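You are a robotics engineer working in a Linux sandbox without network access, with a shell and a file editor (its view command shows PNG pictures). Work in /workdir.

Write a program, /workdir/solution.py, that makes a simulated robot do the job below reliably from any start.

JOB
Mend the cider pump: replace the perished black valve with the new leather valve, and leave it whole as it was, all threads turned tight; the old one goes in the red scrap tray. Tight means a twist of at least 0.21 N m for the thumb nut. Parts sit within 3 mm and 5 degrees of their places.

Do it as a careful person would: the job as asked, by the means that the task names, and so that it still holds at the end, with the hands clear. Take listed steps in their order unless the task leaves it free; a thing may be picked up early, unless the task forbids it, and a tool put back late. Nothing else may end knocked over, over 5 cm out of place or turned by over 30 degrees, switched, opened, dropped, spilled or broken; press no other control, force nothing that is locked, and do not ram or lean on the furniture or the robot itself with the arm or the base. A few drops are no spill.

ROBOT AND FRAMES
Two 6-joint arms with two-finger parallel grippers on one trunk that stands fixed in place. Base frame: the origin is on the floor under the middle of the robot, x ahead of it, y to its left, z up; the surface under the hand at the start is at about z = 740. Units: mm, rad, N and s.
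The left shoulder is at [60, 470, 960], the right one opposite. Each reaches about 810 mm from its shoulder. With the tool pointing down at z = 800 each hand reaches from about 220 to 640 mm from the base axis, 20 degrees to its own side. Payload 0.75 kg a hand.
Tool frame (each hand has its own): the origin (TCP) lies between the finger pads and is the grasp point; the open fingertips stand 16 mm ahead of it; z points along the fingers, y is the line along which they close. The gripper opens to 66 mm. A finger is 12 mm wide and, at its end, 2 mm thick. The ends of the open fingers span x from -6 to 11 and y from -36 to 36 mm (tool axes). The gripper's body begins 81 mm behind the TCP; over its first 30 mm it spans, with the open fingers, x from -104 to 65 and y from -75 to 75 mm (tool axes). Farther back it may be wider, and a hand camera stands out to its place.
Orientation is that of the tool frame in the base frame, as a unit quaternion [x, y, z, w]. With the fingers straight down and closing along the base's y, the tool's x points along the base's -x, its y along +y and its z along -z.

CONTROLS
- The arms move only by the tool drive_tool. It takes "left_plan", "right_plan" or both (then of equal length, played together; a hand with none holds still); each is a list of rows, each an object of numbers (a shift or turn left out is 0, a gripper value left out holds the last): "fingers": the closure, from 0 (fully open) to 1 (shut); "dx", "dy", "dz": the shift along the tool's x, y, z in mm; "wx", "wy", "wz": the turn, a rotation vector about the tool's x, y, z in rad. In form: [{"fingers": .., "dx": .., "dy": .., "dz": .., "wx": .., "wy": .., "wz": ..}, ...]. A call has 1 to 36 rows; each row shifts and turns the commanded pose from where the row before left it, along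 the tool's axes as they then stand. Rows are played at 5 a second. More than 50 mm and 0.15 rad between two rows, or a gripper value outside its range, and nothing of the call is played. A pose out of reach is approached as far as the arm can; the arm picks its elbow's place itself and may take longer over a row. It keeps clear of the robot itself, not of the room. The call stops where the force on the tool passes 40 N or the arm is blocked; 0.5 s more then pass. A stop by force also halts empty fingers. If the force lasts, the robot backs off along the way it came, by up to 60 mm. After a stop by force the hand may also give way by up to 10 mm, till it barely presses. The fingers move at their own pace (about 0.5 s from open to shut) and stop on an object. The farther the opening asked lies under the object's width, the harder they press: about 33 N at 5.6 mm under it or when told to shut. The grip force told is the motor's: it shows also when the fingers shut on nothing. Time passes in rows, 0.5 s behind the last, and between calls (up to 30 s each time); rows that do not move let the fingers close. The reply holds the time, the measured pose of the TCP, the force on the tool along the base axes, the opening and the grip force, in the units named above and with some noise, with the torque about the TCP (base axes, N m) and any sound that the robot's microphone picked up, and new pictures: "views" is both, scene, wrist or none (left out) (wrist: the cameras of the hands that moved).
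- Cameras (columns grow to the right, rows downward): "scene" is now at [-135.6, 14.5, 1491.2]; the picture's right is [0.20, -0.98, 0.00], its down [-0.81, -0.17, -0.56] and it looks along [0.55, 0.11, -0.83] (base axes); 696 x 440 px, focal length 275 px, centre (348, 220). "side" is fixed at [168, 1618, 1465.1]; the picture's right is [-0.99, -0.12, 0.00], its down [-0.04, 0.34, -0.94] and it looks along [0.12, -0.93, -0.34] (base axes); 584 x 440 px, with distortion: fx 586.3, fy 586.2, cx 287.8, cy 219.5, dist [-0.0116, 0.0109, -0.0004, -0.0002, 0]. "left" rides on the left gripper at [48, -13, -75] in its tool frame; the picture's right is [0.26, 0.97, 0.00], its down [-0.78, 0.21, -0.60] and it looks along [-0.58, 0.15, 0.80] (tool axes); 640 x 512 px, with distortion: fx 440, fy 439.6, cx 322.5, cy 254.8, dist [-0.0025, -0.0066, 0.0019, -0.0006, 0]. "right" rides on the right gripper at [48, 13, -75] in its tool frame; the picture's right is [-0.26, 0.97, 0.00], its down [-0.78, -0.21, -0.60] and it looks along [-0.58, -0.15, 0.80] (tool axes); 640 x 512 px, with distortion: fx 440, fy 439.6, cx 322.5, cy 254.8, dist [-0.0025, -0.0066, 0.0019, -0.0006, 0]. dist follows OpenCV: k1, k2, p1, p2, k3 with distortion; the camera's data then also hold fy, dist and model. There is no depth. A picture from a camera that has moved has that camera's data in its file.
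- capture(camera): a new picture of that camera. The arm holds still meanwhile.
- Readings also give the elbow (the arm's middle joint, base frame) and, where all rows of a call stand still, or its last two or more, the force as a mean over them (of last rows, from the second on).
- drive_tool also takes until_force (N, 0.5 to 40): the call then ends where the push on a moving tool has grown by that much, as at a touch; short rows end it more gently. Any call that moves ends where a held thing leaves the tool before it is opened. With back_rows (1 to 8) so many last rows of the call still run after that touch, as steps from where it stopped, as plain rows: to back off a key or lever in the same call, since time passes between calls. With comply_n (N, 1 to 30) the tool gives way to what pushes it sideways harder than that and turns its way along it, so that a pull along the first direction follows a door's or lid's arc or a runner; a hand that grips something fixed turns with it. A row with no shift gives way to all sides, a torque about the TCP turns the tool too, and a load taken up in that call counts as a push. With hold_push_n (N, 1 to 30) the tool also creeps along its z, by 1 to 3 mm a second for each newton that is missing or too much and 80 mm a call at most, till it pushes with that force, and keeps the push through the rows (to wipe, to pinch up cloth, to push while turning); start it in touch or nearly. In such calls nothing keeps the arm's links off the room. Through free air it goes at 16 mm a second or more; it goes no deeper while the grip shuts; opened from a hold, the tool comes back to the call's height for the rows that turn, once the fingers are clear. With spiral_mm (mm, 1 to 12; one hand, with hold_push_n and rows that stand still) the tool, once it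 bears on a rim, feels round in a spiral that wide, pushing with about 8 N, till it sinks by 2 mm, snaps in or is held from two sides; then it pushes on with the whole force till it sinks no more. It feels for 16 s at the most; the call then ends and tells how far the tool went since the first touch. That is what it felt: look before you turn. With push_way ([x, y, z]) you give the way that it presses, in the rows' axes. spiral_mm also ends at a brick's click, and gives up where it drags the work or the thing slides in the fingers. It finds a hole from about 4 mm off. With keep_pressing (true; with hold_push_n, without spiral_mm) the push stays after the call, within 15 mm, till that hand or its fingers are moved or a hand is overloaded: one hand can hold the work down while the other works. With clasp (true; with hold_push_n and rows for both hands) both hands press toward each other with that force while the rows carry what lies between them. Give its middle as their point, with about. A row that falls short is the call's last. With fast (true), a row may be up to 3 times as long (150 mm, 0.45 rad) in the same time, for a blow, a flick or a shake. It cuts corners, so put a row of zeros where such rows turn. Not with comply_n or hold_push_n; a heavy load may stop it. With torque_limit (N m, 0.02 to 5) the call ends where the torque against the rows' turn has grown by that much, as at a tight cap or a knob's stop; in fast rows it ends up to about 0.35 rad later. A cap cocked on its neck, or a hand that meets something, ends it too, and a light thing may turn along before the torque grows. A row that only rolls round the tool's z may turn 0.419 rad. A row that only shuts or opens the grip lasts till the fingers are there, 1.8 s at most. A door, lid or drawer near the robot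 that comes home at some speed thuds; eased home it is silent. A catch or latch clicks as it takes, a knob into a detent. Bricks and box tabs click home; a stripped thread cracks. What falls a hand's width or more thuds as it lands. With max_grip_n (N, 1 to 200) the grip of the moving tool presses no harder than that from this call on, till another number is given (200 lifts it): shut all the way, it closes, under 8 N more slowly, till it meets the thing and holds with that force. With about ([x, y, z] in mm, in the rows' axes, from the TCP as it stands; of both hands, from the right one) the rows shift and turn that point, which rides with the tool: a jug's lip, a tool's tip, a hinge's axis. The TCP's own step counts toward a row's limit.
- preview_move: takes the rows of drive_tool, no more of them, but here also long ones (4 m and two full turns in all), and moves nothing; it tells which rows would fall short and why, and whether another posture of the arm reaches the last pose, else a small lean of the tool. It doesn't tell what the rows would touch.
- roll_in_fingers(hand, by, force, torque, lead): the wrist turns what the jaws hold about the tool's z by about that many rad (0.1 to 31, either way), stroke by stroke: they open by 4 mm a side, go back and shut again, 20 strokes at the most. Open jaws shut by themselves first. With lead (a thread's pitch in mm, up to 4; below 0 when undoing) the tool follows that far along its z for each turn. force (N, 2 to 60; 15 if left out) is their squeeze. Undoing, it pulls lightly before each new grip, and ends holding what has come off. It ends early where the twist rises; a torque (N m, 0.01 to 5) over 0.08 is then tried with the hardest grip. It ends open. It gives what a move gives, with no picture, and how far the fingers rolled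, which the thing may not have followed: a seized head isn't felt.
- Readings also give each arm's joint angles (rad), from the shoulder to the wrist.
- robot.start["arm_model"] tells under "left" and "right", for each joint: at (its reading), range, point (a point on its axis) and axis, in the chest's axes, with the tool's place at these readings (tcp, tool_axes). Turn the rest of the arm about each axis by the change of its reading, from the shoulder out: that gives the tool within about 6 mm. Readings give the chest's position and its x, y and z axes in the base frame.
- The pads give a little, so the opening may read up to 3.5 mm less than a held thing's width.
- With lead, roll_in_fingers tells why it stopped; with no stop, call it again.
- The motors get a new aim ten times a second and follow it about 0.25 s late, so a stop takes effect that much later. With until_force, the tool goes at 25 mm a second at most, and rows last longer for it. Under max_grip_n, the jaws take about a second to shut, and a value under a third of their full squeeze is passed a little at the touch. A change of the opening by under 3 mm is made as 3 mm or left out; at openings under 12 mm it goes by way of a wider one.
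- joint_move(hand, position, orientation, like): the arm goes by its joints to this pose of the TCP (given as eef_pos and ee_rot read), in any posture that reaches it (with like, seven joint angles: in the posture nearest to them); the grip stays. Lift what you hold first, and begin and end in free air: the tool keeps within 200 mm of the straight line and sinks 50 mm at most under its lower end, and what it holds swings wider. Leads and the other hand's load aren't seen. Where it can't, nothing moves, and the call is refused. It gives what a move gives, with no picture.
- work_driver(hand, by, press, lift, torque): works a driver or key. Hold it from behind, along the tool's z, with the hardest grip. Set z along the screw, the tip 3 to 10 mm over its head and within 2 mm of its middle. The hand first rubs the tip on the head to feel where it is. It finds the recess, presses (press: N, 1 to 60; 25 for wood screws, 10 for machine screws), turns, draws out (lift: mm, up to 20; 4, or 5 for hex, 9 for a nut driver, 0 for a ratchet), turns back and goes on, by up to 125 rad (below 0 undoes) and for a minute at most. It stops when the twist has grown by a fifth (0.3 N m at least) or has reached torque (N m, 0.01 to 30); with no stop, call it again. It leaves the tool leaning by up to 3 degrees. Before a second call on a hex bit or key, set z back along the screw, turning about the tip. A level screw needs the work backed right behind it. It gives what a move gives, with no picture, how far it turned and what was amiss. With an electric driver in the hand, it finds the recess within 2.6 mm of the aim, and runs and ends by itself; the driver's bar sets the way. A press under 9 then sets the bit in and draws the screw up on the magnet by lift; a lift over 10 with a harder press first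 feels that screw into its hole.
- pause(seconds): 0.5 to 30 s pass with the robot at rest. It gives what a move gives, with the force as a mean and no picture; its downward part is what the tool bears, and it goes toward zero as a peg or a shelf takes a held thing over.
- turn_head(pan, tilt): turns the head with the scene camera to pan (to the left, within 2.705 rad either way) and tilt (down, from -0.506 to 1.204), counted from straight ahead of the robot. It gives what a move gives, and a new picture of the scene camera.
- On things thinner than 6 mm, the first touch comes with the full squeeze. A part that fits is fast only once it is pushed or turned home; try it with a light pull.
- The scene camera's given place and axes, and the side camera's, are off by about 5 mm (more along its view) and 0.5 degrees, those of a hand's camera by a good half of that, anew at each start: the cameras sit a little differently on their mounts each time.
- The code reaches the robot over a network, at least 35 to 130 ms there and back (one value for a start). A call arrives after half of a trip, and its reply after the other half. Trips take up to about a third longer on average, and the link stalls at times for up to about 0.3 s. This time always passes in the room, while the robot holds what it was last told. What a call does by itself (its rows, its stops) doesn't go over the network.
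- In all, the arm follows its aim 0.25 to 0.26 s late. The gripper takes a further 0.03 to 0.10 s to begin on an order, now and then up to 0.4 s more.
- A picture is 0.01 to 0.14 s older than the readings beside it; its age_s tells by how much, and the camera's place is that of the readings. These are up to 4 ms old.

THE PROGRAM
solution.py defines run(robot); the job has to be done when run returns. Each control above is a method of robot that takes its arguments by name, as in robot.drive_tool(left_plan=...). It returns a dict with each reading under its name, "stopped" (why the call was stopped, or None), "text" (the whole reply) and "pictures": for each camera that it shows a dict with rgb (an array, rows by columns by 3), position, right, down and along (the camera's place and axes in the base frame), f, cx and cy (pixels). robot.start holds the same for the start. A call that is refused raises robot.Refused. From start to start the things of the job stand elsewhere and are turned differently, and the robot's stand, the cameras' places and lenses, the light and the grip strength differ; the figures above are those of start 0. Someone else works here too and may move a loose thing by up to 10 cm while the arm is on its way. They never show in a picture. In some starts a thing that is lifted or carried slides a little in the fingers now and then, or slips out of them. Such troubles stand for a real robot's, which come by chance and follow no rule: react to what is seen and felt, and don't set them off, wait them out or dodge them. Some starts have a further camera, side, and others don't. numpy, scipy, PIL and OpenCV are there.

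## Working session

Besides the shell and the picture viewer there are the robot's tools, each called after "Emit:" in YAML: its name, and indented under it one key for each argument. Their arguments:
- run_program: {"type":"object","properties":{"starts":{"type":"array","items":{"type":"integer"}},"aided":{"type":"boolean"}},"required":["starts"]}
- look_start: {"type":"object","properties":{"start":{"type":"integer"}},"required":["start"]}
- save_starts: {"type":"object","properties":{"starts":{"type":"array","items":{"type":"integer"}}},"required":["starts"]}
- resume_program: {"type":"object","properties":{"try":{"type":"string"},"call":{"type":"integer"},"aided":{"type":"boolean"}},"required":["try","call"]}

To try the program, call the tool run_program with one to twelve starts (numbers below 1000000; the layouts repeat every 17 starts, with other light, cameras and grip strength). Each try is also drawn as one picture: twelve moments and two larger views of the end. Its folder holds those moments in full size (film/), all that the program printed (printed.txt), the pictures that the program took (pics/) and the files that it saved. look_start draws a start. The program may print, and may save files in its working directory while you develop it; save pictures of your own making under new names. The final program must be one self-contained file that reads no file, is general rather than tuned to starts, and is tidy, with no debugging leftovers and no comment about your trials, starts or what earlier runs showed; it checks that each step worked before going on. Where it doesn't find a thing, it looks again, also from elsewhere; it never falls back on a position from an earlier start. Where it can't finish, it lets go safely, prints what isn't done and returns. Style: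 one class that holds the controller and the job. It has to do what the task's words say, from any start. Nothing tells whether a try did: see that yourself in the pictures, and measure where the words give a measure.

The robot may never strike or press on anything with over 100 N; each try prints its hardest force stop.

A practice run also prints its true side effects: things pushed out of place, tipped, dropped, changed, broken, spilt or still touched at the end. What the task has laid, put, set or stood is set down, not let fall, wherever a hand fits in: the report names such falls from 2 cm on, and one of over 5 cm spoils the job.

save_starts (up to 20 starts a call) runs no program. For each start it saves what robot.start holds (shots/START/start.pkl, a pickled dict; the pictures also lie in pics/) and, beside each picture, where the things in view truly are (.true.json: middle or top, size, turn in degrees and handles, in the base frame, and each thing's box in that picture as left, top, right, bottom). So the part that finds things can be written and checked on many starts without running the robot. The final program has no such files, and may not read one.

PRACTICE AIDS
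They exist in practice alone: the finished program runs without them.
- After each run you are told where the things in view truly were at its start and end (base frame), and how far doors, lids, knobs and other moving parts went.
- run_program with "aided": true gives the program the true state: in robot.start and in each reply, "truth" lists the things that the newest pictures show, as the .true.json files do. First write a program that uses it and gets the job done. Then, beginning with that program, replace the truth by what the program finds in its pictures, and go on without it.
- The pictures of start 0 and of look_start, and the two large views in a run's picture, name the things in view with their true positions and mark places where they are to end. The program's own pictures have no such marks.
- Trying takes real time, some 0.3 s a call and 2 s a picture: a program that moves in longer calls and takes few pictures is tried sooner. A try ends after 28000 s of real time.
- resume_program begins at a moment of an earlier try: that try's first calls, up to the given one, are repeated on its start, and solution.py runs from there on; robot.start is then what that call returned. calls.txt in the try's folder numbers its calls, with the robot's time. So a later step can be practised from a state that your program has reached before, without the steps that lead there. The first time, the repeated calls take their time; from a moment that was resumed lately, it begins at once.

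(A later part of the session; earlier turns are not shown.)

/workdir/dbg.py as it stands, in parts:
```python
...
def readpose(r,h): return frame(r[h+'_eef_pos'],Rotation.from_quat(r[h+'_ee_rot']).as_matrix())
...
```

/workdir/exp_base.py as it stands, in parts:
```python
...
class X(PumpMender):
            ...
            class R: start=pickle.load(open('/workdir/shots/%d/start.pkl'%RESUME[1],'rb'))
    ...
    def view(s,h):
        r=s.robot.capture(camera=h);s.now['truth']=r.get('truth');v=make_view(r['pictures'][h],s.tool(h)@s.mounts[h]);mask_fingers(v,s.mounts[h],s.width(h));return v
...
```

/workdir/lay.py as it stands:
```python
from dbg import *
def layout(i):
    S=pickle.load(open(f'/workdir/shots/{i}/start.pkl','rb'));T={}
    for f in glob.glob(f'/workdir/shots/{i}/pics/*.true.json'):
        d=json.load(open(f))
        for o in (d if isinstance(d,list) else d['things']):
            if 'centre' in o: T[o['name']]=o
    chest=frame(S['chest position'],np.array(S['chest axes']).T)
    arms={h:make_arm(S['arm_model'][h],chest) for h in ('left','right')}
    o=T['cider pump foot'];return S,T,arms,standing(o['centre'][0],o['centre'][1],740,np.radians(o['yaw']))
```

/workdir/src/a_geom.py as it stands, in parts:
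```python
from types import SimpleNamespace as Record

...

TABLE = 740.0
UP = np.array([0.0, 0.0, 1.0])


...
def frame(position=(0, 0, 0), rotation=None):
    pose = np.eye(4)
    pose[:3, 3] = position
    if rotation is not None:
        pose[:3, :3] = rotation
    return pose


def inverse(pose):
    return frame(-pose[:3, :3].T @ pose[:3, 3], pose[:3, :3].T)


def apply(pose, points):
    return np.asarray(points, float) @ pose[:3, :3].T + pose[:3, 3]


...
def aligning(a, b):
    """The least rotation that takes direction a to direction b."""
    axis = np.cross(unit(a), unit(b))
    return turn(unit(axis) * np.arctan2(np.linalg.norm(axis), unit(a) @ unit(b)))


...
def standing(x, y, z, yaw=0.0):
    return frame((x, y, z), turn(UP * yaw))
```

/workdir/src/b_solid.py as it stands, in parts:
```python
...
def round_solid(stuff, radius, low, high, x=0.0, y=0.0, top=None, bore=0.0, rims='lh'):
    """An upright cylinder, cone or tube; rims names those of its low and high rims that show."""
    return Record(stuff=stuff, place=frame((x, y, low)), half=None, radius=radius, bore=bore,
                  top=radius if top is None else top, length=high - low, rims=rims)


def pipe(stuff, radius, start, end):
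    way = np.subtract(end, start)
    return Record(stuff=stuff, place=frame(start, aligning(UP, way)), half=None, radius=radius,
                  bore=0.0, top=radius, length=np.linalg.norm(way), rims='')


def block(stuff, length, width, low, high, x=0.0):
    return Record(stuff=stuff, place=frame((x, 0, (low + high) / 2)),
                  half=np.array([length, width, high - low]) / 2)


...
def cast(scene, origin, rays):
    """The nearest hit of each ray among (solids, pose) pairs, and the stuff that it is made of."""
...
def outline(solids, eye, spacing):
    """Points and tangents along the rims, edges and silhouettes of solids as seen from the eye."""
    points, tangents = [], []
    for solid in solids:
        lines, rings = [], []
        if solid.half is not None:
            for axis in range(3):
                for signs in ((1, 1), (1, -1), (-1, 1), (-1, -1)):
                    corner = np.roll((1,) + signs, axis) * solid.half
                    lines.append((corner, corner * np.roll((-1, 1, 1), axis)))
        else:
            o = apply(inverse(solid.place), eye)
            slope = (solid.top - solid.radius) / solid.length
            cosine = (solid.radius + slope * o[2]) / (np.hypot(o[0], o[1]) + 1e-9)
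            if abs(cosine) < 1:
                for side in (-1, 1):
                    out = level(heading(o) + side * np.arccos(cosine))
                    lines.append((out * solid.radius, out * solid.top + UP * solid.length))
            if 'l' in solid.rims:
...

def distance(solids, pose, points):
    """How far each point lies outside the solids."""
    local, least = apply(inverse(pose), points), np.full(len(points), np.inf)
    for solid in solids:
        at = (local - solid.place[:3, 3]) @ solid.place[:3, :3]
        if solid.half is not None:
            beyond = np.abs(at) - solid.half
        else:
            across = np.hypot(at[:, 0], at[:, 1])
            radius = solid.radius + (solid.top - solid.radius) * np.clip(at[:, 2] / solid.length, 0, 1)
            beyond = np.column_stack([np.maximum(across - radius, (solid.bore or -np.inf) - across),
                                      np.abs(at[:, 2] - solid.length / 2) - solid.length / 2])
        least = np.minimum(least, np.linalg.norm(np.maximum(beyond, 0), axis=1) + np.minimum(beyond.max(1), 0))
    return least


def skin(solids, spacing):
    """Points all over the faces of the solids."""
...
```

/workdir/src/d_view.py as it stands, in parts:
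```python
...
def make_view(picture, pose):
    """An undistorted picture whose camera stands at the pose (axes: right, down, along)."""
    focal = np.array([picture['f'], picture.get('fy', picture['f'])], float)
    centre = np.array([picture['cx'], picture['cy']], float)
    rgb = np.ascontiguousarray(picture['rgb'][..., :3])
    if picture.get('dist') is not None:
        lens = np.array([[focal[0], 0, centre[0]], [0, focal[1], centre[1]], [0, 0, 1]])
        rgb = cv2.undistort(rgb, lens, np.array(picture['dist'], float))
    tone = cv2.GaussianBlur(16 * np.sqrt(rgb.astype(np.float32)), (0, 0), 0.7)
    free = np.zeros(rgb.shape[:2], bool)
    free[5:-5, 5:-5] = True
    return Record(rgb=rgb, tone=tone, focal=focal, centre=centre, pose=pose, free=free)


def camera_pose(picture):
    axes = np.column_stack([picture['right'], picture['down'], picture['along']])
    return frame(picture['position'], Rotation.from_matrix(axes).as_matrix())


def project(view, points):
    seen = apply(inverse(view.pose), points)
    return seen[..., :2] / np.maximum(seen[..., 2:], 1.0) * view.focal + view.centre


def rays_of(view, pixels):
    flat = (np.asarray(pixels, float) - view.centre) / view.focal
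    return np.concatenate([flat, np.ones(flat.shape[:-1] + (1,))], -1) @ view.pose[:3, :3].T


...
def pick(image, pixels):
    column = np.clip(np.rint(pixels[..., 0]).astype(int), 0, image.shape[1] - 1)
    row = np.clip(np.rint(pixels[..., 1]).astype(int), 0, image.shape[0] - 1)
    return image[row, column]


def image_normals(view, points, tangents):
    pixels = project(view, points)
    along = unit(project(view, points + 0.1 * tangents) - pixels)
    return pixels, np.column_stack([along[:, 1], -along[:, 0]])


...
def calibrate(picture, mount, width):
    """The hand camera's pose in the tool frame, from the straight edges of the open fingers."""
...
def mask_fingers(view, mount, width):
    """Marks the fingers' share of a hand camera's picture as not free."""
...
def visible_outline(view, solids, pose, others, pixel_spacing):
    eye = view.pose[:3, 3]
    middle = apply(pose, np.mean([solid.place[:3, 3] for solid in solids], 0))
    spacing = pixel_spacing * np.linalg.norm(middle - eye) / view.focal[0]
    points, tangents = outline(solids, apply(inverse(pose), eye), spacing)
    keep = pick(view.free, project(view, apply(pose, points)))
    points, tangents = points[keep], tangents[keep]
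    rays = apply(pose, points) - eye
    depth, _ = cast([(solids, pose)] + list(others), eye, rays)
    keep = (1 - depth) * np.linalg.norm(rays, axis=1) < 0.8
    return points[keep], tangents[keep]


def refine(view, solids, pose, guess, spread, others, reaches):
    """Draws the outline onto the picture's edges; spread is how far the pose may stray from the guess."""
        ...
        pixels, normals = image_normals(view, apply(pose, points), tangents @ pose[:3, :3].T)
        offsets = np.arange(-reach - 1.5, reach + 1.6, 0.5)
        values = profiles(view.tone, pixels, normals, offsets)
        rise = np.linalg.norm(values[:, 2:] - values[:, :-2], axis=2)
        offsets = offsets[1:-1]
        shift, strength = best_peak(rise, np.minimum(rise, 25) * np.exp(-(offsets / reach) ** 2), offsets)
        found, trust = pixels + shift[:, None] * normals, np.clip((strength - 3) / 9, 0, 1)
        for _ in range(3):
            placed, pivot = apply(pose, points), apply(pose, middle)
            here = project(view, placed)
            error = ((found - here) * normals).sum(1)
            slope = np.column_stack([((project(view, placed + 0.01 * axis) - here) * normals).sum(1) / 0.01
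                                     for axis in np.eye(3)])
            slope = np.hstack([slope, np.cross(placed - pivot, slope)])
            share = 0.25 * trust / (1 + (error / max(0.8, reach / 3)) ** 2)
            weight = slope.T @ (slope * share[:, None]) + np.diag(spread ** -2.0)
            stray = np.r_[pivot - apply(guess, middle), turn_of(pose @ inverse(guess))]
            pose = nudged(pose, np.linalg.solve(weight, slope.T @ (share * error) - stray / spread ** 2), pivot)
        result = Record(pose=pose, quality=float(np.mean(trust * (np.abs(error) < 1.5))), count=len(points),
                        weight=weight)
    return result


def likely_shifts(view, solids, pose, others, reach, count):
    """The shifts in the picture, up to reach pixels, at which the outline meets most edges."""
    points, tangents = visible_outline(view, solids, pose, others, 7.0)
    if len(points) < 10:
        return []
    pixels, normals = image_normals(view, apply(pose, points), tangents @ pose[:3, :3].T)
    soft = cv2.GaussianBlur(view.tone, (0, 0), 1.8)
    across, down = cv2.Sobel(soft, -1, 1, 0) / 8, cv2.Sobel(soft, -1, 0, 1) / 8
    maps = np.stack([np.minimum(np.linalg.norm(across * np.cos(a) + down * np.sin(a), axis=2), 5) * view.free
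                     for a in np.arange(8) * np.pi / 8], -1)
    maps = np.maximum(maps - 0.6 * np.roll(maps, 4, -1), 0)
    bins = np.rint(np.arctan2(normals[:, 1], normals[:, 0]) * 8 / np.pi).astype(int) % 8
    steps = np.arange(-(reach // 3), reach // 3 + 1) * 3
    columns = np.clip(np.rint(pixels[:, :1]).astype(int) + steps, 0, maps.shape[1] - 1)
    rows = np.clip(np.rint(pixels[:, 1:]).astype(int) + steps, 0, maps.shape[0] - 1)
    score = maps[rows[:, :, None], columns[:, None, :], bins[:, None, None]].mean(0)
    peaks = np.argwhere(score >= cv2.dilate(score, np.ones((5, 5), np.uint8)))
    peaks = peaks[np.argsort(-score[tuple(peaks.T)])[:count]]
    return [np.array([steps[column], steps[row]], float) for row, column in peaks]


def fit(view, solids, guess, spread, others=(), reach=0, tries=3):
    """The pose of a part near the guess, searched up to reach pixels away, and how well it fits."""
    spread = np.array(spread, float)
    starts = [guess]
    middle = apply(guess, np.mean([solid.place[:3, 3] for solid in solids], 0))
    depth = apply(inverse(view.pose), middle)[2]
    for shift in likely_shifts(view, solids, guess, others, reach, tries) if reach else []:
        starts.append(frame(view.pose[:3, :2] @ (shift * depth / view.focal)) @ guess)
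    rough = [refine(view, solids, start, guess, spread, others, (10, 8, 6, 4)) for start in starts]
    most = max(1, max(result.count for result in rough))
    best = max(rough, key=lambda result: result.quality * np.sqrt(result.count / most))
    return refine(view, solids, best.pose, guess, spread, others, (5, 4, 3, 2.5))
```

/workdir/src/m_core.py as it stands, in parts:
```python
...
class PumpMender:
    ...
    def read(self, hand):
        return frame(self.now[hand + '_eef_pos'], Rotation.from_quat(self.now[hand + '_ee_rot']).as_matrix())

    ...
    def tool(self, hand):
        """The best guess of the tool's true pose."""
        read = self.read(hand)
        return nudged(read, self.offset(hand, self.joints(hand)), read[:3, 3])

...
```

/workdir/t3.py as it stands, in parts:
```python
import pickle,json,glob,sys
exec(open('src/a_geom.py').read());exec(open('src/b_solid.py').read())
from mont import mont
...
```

View /workdir/v/m1.png

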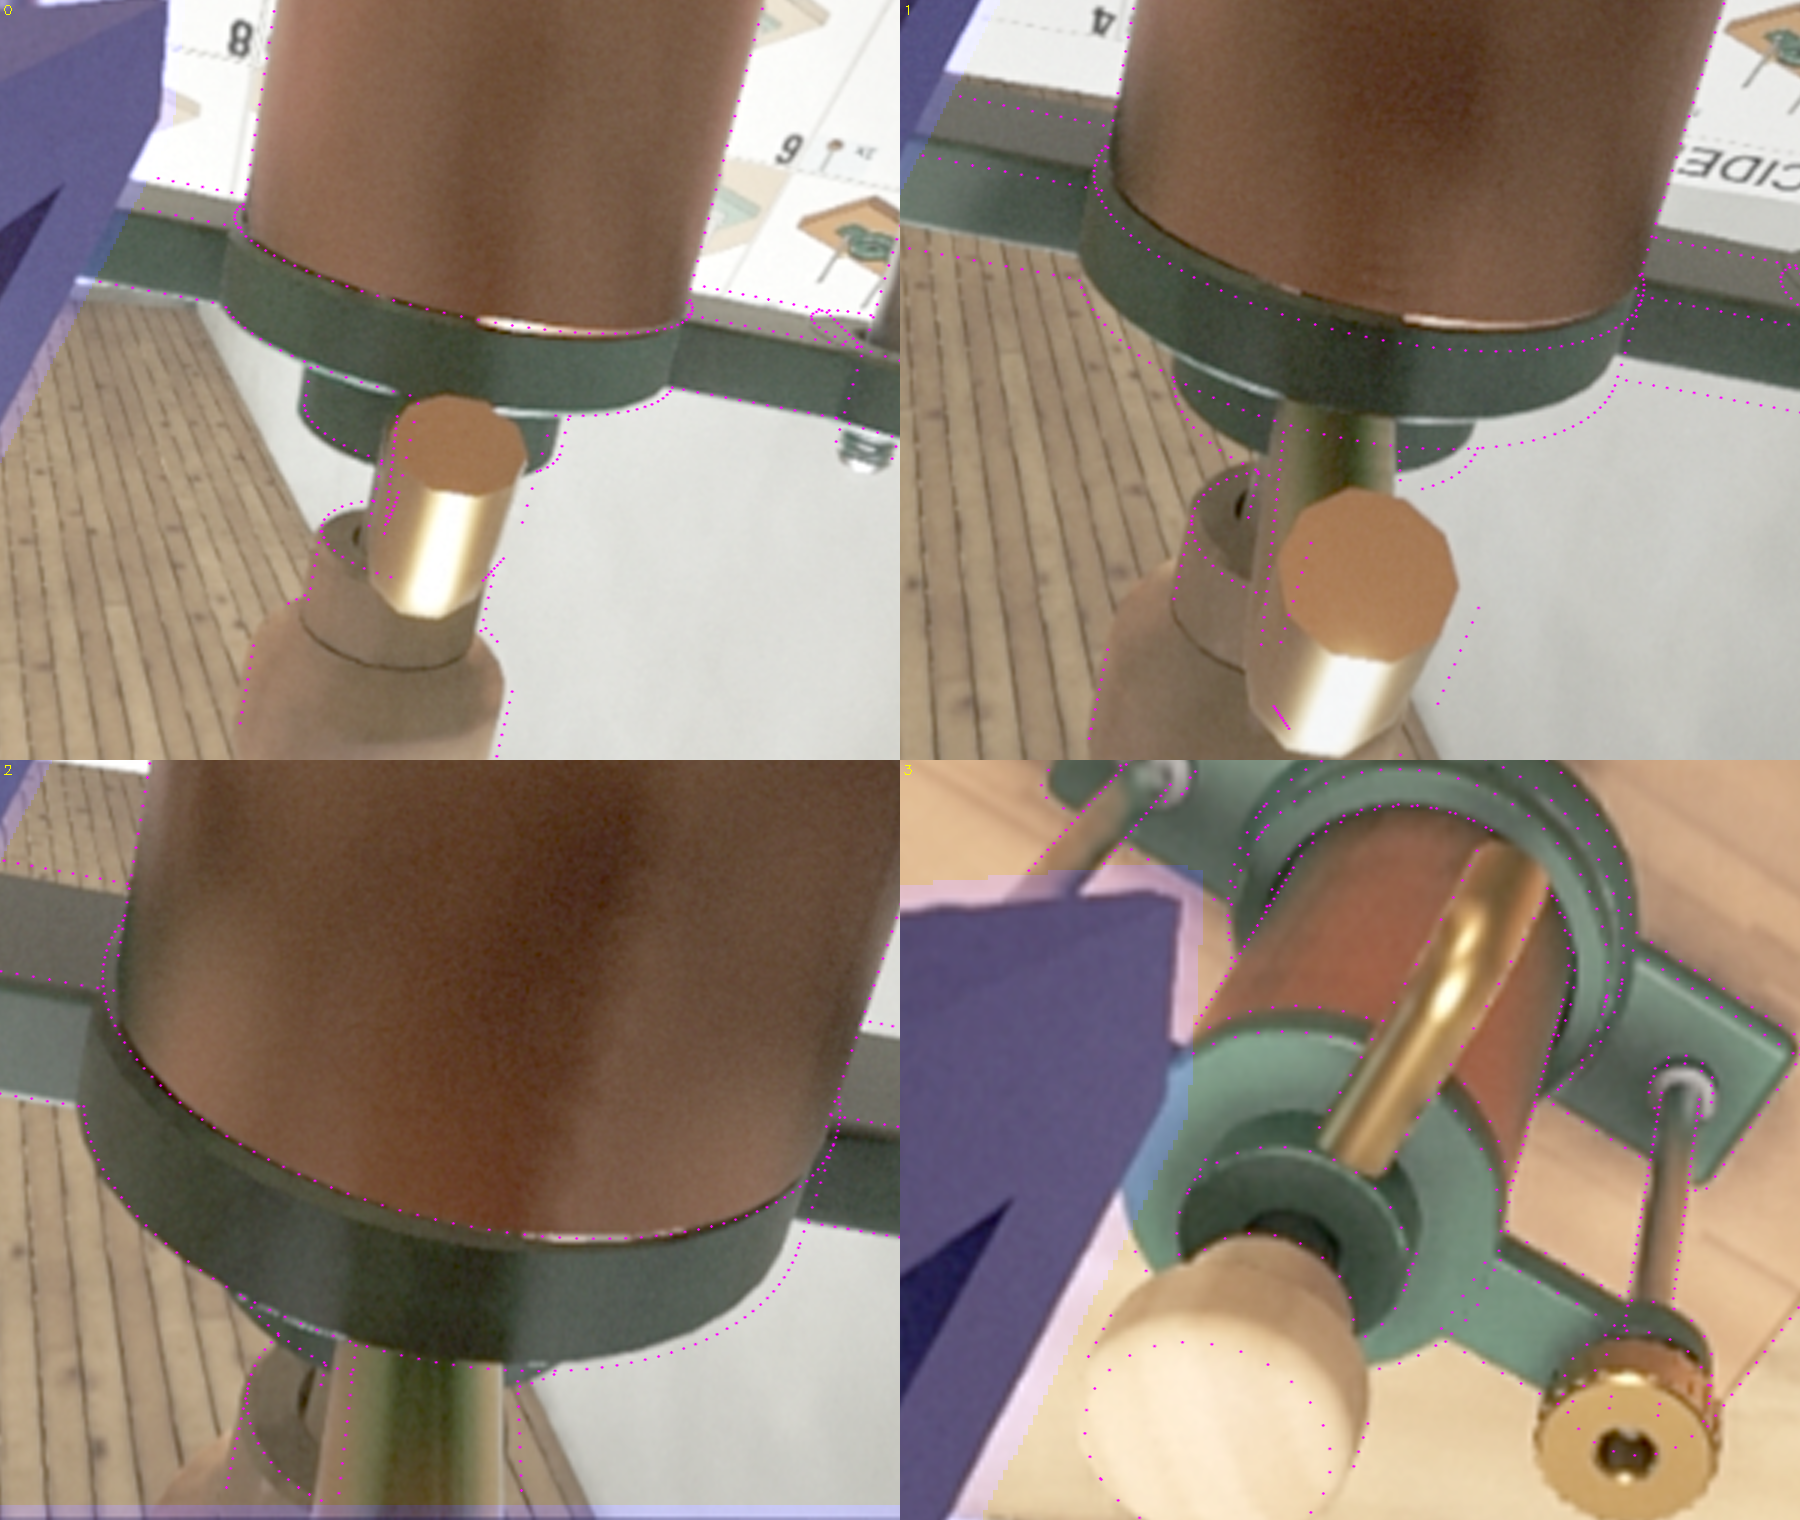

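```bash
cd /workdir && python3 - <<'E'
import re
s=open('src/b_solid.py').read()
s=s.replace('''def pipe(stuff, radius, start, end):
    way = np.subtract(end, start)
    return Record(stuff=stuff, place=frame(start, aligning(UP, way)), half=None, radius=radius,
                  bore=0.0, top=radius, length=np.linalg.norm(way), rims='')


def block(stuff, length, width, low, high, x=0.0):
    return Record(stuff=stuff, place=frame((x, 0, (low + high) / 2)),
                  half=np.array([length, width, high - low]) / 2)
''','''def pipe(stuff, radius, start, end, rims=''):
    way = np.subtract(end, start)
    return Record(stuff=stuff, place=frame(start, aligning(UP, way)), half=None, radius=radius,
                  bore=0.0, top=radius, length=np.linalg.norm(way), rims=rims)


def block(stuff, length, width, low, high, x=0.0, y=0.0, rims='lhs'):
    """A box; rims names those of its low, high and side edges that show."""
    return Record(stuff=stuff, place=frame((x, y, (low + high) / 2)),
                  half=np.array([length, width, high - low]) / 2, rims=rims)


def placed(solids, pose):
    return [Record(**{**vars(solid), 'place': pose @ solid.place}) for solid in solids]


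def middle_of(solids):
    return np.mean([solid.place[:3, 3] for solid in solids], 0)
''')
s=s.replace('''                    lines.append((corner, corner * np.roll((-1, 1, 1), axis)))
''','''                    if ('s' if axis == 2 else 'h' if corner[2] > 0 else 'l') in solid.rims:
                        lines.append((corner, corner * np.roll((-1, 1, 1), axis)))
''')
s=s.replace('\n\n\n\ndef distance','\n\n\ndef distance')
open('src/b_solid.py','w').write(s)
s=open('src/d_view.py').read()
s=s.replace("np.mean([solid.place[:3, 3] for solid in solids], 0)","middle_of(solids)")
s=s.replace("return Record(rgb=rgb, tone=tone, focal=focal, centre=centre, pose=pose, free=free)","return Record(rgb=rgb, tone=tone, focal=focal, centre=centre, pose=pose, free=free, clues=None)")
s=s.replace("placed, pivot = apply(pose, points), apply(pose, middle)","spots, pivot = apply(pose, points), apply(pose, middle)").replace("here = project(view, placed)","here = project(view, spots)").replace("project(view, placed + 0.01","project(view, spots + 0.01").replace("np.cross(placed - pivot","np.cross(spots - pivot")
a=s.index('def likely_shifts');b=s.index('def fit(')
s=s[:a]+'''def likely_shifts(view, solids, pose, others, reach, count):
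    """The shifts in the picture, up to reach pixels, at which the part meets most clues."""
    points, layers, shares = probes(view, solids, pose, others)
    if len(points) < 10:
        return []
    pixels, steps = project(view, points), np.arange(-(reach // 3), reach // 3 + 1) * 3.0
    shifts = np.stack(np.meshgrid(steps, steps), -1)
    score = agreement(view, pixels + shifts[:, :, None], layers, shares)
    peaks = np.argwhere(score >= cv2.dilate(score, np.ones((5, 5), np.uint8)))
    return [shifts[row, column] for row, column in peaks[np.argsort(-score[tuple(peaks.T)])[:count]]]


'''+s[b:]
s=s.replace('''def likely_shifts(''','''# For each stuff that has a colour of its own: log(green / red), log(blue / green), and how far each may stray.
HUES = {GREEN: (0.25, -0.18, 0.22, 0.2), COPPER: (-0.65, -0.42, 0.25, 0.2), BRASS: (-0.34, -0.66, 0.25, 0.22),
        LEATHER: (-0.3, -0.45, 0.14, 0.1), RED: (-0.9, -0.11, 0.4, 0.2)}
EDGE_WAYS = 8


def clues(view):
    """Maps from 0 to 1 of the edges in each of their ways, followed by one for the colour of each stuff."""
    if view.clues is None:
        soft = cv2.GaussianBlur(view.tone, (0, 0), 1.8)
        across, down = cv2.Sobel(soft, -1, 1, 0) / 40, cv2.Sobel(soft, -1, 0, 1) / 40
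        edges = np.stack([np.minimum(np.linalg.norm(across * np.cos(way) + down * np.sin(way), axis=2), 1)
                          for way in np.arange(EDGE_WAYS) * np.pi / EDGE_WAYS], -1)
        edges = np.maximum(edges - 0.6 * np.roll(edges, EDGE_WAYS // 2, -1), 0)
        rgb = (soft / 16) ** 2 + 6
        u, v = np.log(rgb[..., 1] / rgb[..., 0]), np.log(rgb[..., 2] / rgb[..., 1])
        colours = np.zeros(u.shape + (RUBBER + 1,), np.float32)
        for stuff, (u0, v0, du, dv) in HUES.items():
            colours[..., stuff] = np.clip(2 - 2 * np.hypot((u - u0) / du, (v - v0) / dv), 0, 1)
        colours[..., RUBBER] = np.clip((110 - rgb.max(2)) / 40, 0, 1)
        view.clues = np.where(view.free[..., None], np.dstack([edges, colours]), 0.1).astype(np.float32)
    return view.clues


def probes(view, solids, pose, others):
    """The points at which a part should show edges and colours, with the clue and the share of each."""
    eye = view.pose[:3, 3]
    points, tangents = visible_outline(view, solids, pose, others, 7.0)
    _, normals = image_normals(view, apply(pose, points), tangents @ pose[:3, :3].T)
    ways = np.rint(np.arctan2(normals[:, 1], normals[:, 0]) * EDGE_WAYS / np.pi).astype(int) % EDGE_WAYS
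    corners = project(view, apply(pose, skin(solids, 40)))
    low, high = np.maximum(corners.min(0), 0), np.minimum(corners.max(0), view.rgb.shape[1::-1])
    pixels = np.stack(np.meshgrid(*np.linspace(low, high, 24).T), -1).reshape(-1, 2)
    rays = rays_of(view, pixels[pick(view.free, pixels)])
    depth, stuff = cast([(solids, pose)], eye, rays)
    keep = (depth < cast(others, eye, rays)[0]) & np.isin(stuff, [*HUES, RUBBER])
    shares = np.r_[np.full(len(ways), 1 / max(len(ways), 1)), np.full(keep.sum(), 0.6 / max(keep.sum(), 1))]
    return (np.vstack([apply(pose, points), eye + rays[keep] * depth[keep, None]]),
            np.r_[ways, EDGE_WAYS + stuff[keep]], shares)


def agreement(view, pixels, layers, shares):
    maps = clues(view)
    columns = np.clip(np.rint(pixels[..., 0]).astype(int), 0, maps.shape[1] - 1)
    rows = np.clip(np.rint(pixels[..., 1]).astype(int), 0, maps.shape[0] - 1)
    return maps[rows, columns, layers] @ shares


def scan(view, solids, yaws, count):
    """The poses on the table at which a standing part best explains the picture, best first."""
    clues(view)
    whole = Record(**{**vars(view), 'free': np.ones((1, 1), bool)})
    size = np.ptp(skin(solids, 40)[:, 0])
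    pitch, found = 50 + size / 2, []
    for x in np.arange(BENCH[0][0] + pitch / 2, BENCH[0][1] + pitch / 2, pitch):
        for y in np.arange(BENCH[1][0] + pitch / 2, BENCH[1][1] + pitch / 2, pitch):
            depth = apply(inverse(view.pose), (x, y, TABLE))[2]
            beside = np.abs(project(view, (x, y, TABLE)) - view.centre) - view.centre
            if not 60 < depth < 750 or beside.max() * depth / view.focal[0] > pitch / 2:
                continue
            steps = np.linspace(-pitch / 2, pitch / 2, min(41, int(pitch / max(size / 30, depth / 180)) + 2))
            shifts = np.stack(np.meshgrid(steps, steps, [0.0]), -1).reshape(-1, 1, 3)
            for yaw in yaws:
                points, layers, shares = probes(whole, solids, standing(x, y, TABLE, yaw), ())
                score = agreement(view, project(view, points + shifts), layers, shares)
                found.append((score.max(), frame(shifts[score.argmax(), 0]) @ standing(x, y, TABLE, yaw)))
    return [pose for _, pose in sorted(found, key=lambda item: -item[0])[:count]]


def likely_shifts(''',1)
s=s.replace('''    return refine(view, solids, best.pose, guess, spread, others, (5, 4, 3, 2.5))
''','''    best = refine(view, solids, best.pose, guess, spread, others, (5, 4, 3, 2.5))
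    points, layers, _ = probes(view, solids, best.pose, others)
    coloured = layers >= EDGE_WAYS
    best.colour = agreement(view, project(view, points), layers, coloured / coloured.sum()) if coloured.any() else 1.0
    return best
''')
open('src/d_view.py','w').write(s)
s=open('src/a_geom.py').read()
s=s.replace("TABLE = 740.0\n","TABLE = 740.0\nBENCH = ((200.0, 620.0), (-560.0, 560.0))  # the x and y of the table that the hands can get at\n")
s=s.rstrip('\n')+'''


def backed(tool, back=0.0, up=0.0):
    """The tool's pose drawn back along its fingers and raised."""
    return frame(UP * up - tool[:3, 2] * back) @ tool

'''
s=s.replace("from types import","from itertools import product\nfrom types import")
open('src/a_geom.py','w').write(s)
E
cat > src/c_parts.py <<'E'

# ---------------------------------------------------------------- the parts, each about its own bottom middle
# In the foot's axes x runs along the line of the two tie rods and the spout points along -y.

OTHER, WOOD, STEEL, GREEN, COPPER, BRASS, LEATHER, RED, RUBBER = range(9)
ROD_X, ROD_TOP, THREAD_PITCH = 58.0, 163.0, 1.25

FOOT = [block(WOOD, 220, 150, 0.4, 24), block(GREEN, 149.6, 37.6, 24, 34),
        round_solid(GREEN, 38.3, 24, 41.6), round_solid(GREEN, 36, 41.6, 50.4, bore=29.6, rims='hb'),
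        pipe(BRASS, 6.8, (0, 30, 33.8), (0, 72, 33.8))]
HEAD = [round_solid(GREEN, 28.9, 0, 9.8), round_solid(GREEN, 16.9, 9.8, 23, rims='h'),
        pipe(BRASS, 5.5, (0, -15, 16.6), (0, -45.5, 18.2)), pipe(BRASS, 5.5, (0, -45.5, 18.2), (0, -57.2, 9.6)),
        pipe(BRASS, 5.5, (0, -57.2, 9.6), (0, -60.4, -1.5))]
TRAY = [block(RED, 120, 120, 0, 4, rims='')]
for sign in (-1, 1):
    FOOT += [round_solid(STEEL, 6.5, 34, 38, sign * ROD_X), round_solid(STEEL, 3.9, 38, ROD_TOP, sign * ROD_X, rims='')]
    HEAD += [round_solid(GREEN, 11.8, 0, 9.8, sign * ROD_X), block(GREEN, 24, 17.7, 0, 9.6, sign * 38.3)]
    TRAY += [block(RED, 4, 116, 4, 25, x=sign * 63, rims='h'), block(RED, 116, 4, 4, 25, y=sign * 63, rims='h')]
BARREL = [round_solid(COPPER, 27.8, 0, 100, rims='l')]
KNOB = [round_solid(STEEL, 5.8, -20, 0, rims=''), round_solid(WOOD, 11.9, 0, 12, rims='l'),
        round_solid(WOOD, 11.9, 12, 18, top=18, rims=''), round_solid(WOOD, 18, 18, 32, rims=''),
        round_solid(WOOD, 18, 32, 36, top=15.5, rims=''), round_solid(WOOD, 15.5, 36, 38.5, top=5, rims='')]
NUT = [round_solid(BRASS, 9, 0, 6.4, rims='l'), round_solid(BRASS, 14, 6.4, 17.7, bore=4, rims='lhb')]
NEW_VALVE = [round_solid(LEATHER, 27, 0, 4, rims='h'), round_solid(BRASS, 12, 4, 18)]
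OLD_VALVE = [round_solid(RUBBER, 27, 0, 4, rims='h'), round_solid(RUBBER, 12, 4, 18, rims='h')]
GUARD = [round_solid(STEEL, 22.5, 0, 3, bore=16, rims='h'), round_solid(STEEL, 22.5, 21, 27)]
DISH = [round_solid(OTHER, 85, 0, 12, bore=48)]
ROBOT = [block(OTHER, 600, 1400, 700, 832, x=-110)] + [round_solid(OTHER, 70, 832, 1050, 60, y) for y in (-470, 470)]


def part(solids, **grip):
    """For a part that is gripped: the pad point (tool axes) meets its axis at height, the jaws being opened to
    opening and then reading within widths; it is gripped at one of the leans and is free after a lift."""
    points = skin(solids, 9.0)
    return Record(solids=solids, skin=points, radius=np.hypot(*points.T[:2]).max(), top=points[:, 2].max(), **grip)


NUT_GRIP = dict(pad=(0, 0, 8), height=11.5, opening=38, widths=(22, 30), leans=(0, 0.2, 0.4, 0.55), lift=25)
VALVE_GRIP = dict(pad=(2, 0, 12), height=13, opening=40, widths=(18, 27), leans=(0.3, 0.6, 0.75, 0.9, 0), lift=32)
NUTS = ('first nut', 'second nut')
PARTS = {
    'foot': part(FOOT), 'head': part(HEAD), 'knob': part(KNOB), 'tray': part(TRAY), 'dish': part(DISH),
    'barrel': part(BARREL, pad=(0, 0, 5), height=76, opening=66, widths=(50, 58), leans=(1.22, 1.32, 1.42), lift=40),
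    'guard': part(GUARD, pad=(2, 0, 6), height=23.5, opening=58, widths=(39, 48), leans=(0.6, 0.75, 0.9), lift=30),
    'old valve': part(OLD_VALVE, **VALVE_GRIP), 'new valve': part(NEW_VALVE, **VALVE_GRIP),
    **{name: part(NUT, **NUT_GRIP) for name in NUTS}}

# Where each part belongs: on which other part, and at which place in that part's axes.
SEATS = {'old valve': ('foot', frame((0, 0, 42))), 'guard': ('foot', frame((0, 0, 46))),
         'barrel': ('foot', frame((0, 0, 46))), 'head': ('barrel', frame((0, 0, 100))),
         'knob': ('head', frame((0, 0, 40))),
         NUTS[0]: ('foot', frame((-ROD_X, 0, 156))), NUTS[1]: ('foot', frame((ROD_X, 0, 156)))}
SUNK_KNOB = frame((0, 0, 23))
TRAY_FLOOR = frame((0, 0, 4))
E
cat > t17.py <<'E'
from lay import *
PUMP=FOOT+placed(BARREL,frame((0,0,46)))+placed(HEAD,frame((0,0,146)))+placed(KNOB,frame((0,0,186)))
for i in range(17):
    S,T,arms,F=layout(i);out='%2d'%i
    for h in ('left','right'):
        p=S['pictures'][h];R=readpose(S,h);m,cq=calibrate(p,inverse(R)@camera_pose(p),65.9);v=make_view(p,R@m);mask_fingers(v,m,65.9)
        t=time.time();out+=' | cal %.2f'%cq
        for n,so,yaws,sp in (('cider pump foot',PUMP,np.arange(-12,0)*np.pi/12,[30,30,30,.1,.1,.2]),('red scrap tray',TRAY,np.arange(6)*np.pi/12,[20,20,15,.05,.05,.2]),('new leather valve',NEW_VALVE,[0],[10,10,15,.05,.05,.01])):
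            R_=[fit(v,so,g,sp,reach=24,tries=2) for g in scan(v,so,yaws,3)]
            if not R_: continue
            b=max(R_,key=lambda r:r.quality+r.colour*.5)
            out+='  %s q%.2f c%.2f n%3d e%3.0f'%(n[:3],b.quality,b.colour,b.count,np.linalg.norm(b.pose[:2,3]-T[n]['centre'][:2]) if n in T else -1)
        out+=' %.0fs'%(time.time()-t)
    print(out,flush=True)
E
time python3 t17.py
```

```text
 0 | cal 0.99  cid q0.84 c0.69 n655 e  9  red q0.75 c0.76 n 32 e 20  new q0.67 c0.15 n 51 e356 9s | cal 0.88  cid q0.79 c0.69 n509 e 10  red q0.71 c0.84 n184 e 21  new q0.39 c0.14 n 52 e243 9s
 1 | cal 0.90  cid q0.79 c0.56 n667 e 32  red q0.54 c0.00 n130 e564  new q0.84 c0.63 n 49 e 55 9s | cal 0.95  cid q0.76 c0.56 n288 e 21  red q0.80 c0.85 n161 e 22  new q0.38 c0.38 n 48 e338 8s
 2 | cal 0.92  cid q0.84 c0.73 n578 e 17  red q0.54 c0.00 n176 e284  new q0.38 c0.38 n 50 e323 9s | cal 0.86  cid q0.27 c0.10 n390 e 76  red q0.65 c0.84 n176 e 30  new q0.48 c0.15 n 43 e441 8s
 3 | cal 0.92  cid q0.28 c0.12 n343 e 71  red q0.71 c0.00 n152 e341  new q0.56 c0.05 n 49 e290 8s | cal 0.90  cid q0.22 c0.00 n428 e240  red q0.82 c0.51 n178 e  8  new q0.03 c0.70 n 37 e818 5s
 4 | cal 0.84  cid q0.81 c0.61 n631 e 18  red q0.62 c0.00 n160 e -1  new q0.99 c0.62 n 52 e  5 7s | cal 0.85  cid q0.26 c0.06 n387 e 51  red q0.65 c0.84 n107 e -1  new q0.37 c0.28 n 43 e300 9s
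 5 | cal 0.92  cid q0.52 c0.35 n 93 e 89  red q0.56 c0.00 n144 e646  new q0.99 c0.65 n 52 e 28 9s | cal 0.96  cid q0.43 c0.58 n346 e 15  red q0.72 c0.87 n153 e 31  new q0.71 c0.08 n 25 e386 12s
 6 | cal 0.99  cid q0.87 c0.63 n579 e 18  red q0.59 c0.00 n191 e -1  new q1.00 c0.50 n 21 e 14 11s | cal 0.97  cid q0.42 c0.48 n157 e108  red q0.79 c0.81 n 74 e -1  new q0.65 c0.11 n 45 e512 11s
 7 | cal 0.92  cid q0.24 c0.27 n417 e  4  red q0.62 c0.00 n170 e314  new q0.43 c0.32 n 59 e476 10s | cal 0.89  cid q0.33 c0.38 n171 e100  red q0.70 c0.82 n168 e 33  new q0.57 c0.10 n 44 e429 10s
 8 | cal 0.99  cid q0.85 c0.70 n603 e 16  red q0.70 c0.00 n144 e -1  new q0.73 c0.04 n 52 e299 11s | cal 0.82  cid q0.43 c0.22 n205 e 82  red q0.64 c0.81 n152 e -1  new q0.40 c0.00 n 33 e239 11s
 9 | cal 0.99  cid q0.32 c0.00 n622 e414  red q0.64 c0.00 n168 e524  new q0.98 c0.68 n 61 e 13 7s | cal 0.88  cid q0.82 c0.70 n416 e  9  red q0.69 c0.87 n176 e 13  new q0.00 c1.00 n  0 e254 11s
10 | cal 0.91  cid q0.42 c0.21 n252 e 98  red q0.51 c0.00 n144 e458  new q0.36 c0.20 n 38 e498 10s | cal 0.85  cid q0.26 c0.00 n243 e188  red q0.70 c0.75 n200 e 26  new q0.25 c0.38 n 45 e905 9s
11 | cal 0.99  cid q0.73 c0.63 n357 e 12  red q0.69 c0.00 n176 e -1  new q0.99 c0.65 n 62 e 16 9s | cal 0.95  cid q0.28 c0.27 n407 e 35  red q0.64 c0.74 n 70 e -1  new q0.60 c0.09 n 44 e399 11s
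12 | cal 0.89  cid q0.78 c0.68 n568 e 29  red q0.61 c0.00 n160 e523  new q0.97 c0.61 n 60 e 33 11s | cal 0.96  cid q0.28 c0.55 n248 e 40  red q0.77 c0.83 n143 e 18  new q0.41 c0.14 n 41 e354 10s
13 | cal 0.87  cid q0.70 c0.56 n404 e 14  red q0.60 c0.00 n130 e385  new q1.00 c0.59 n 52 e  9 11s | cal 0.93  cid q0.81 c0.56 n329 e 25  red q0.71 c0.83 n142 e 21  new q0.00 c0.83 n  0 e507 9s
14 | cal 0.94  cid q0.85 c0.73 n512 e 22  red q0.53 c0.00 n119 e -1  new q0.96 c0.53 n 49 e 45 11s | cal 0.84  cid q0.34 c0.12 n272 e 68  red q0.69 c0.86 n145 e -1  new q0.62 c0.30 n 28 e295 11s
15 | cal 0.95  cid q0.86 c0.64 n671 e 21  red q0.64 c0.00 n189 e -1  new q0.67 c0.09 n 46 e339 10s | cal 0.83  cid q0.26 c0.05 n311 e 89  red q0.79 c0.87 n160 e -1  new q0.46 c0.00 n 42 e390 11s
16 | cal 0.92  cid q0.36 c0.76 n185 e 58  red q0.48 c0.00 n105 e636  new q0.55 c0.03 n 60 e267 10s | cal 0.88  cid q0.23 c0.41 n278 e 54  red q0.82 c0.84 n125 e 20  new q0.51 c0.06 n 48 e434 11s
real	5m30.716s
user	5m55.376s
sys	0m3.031s
```

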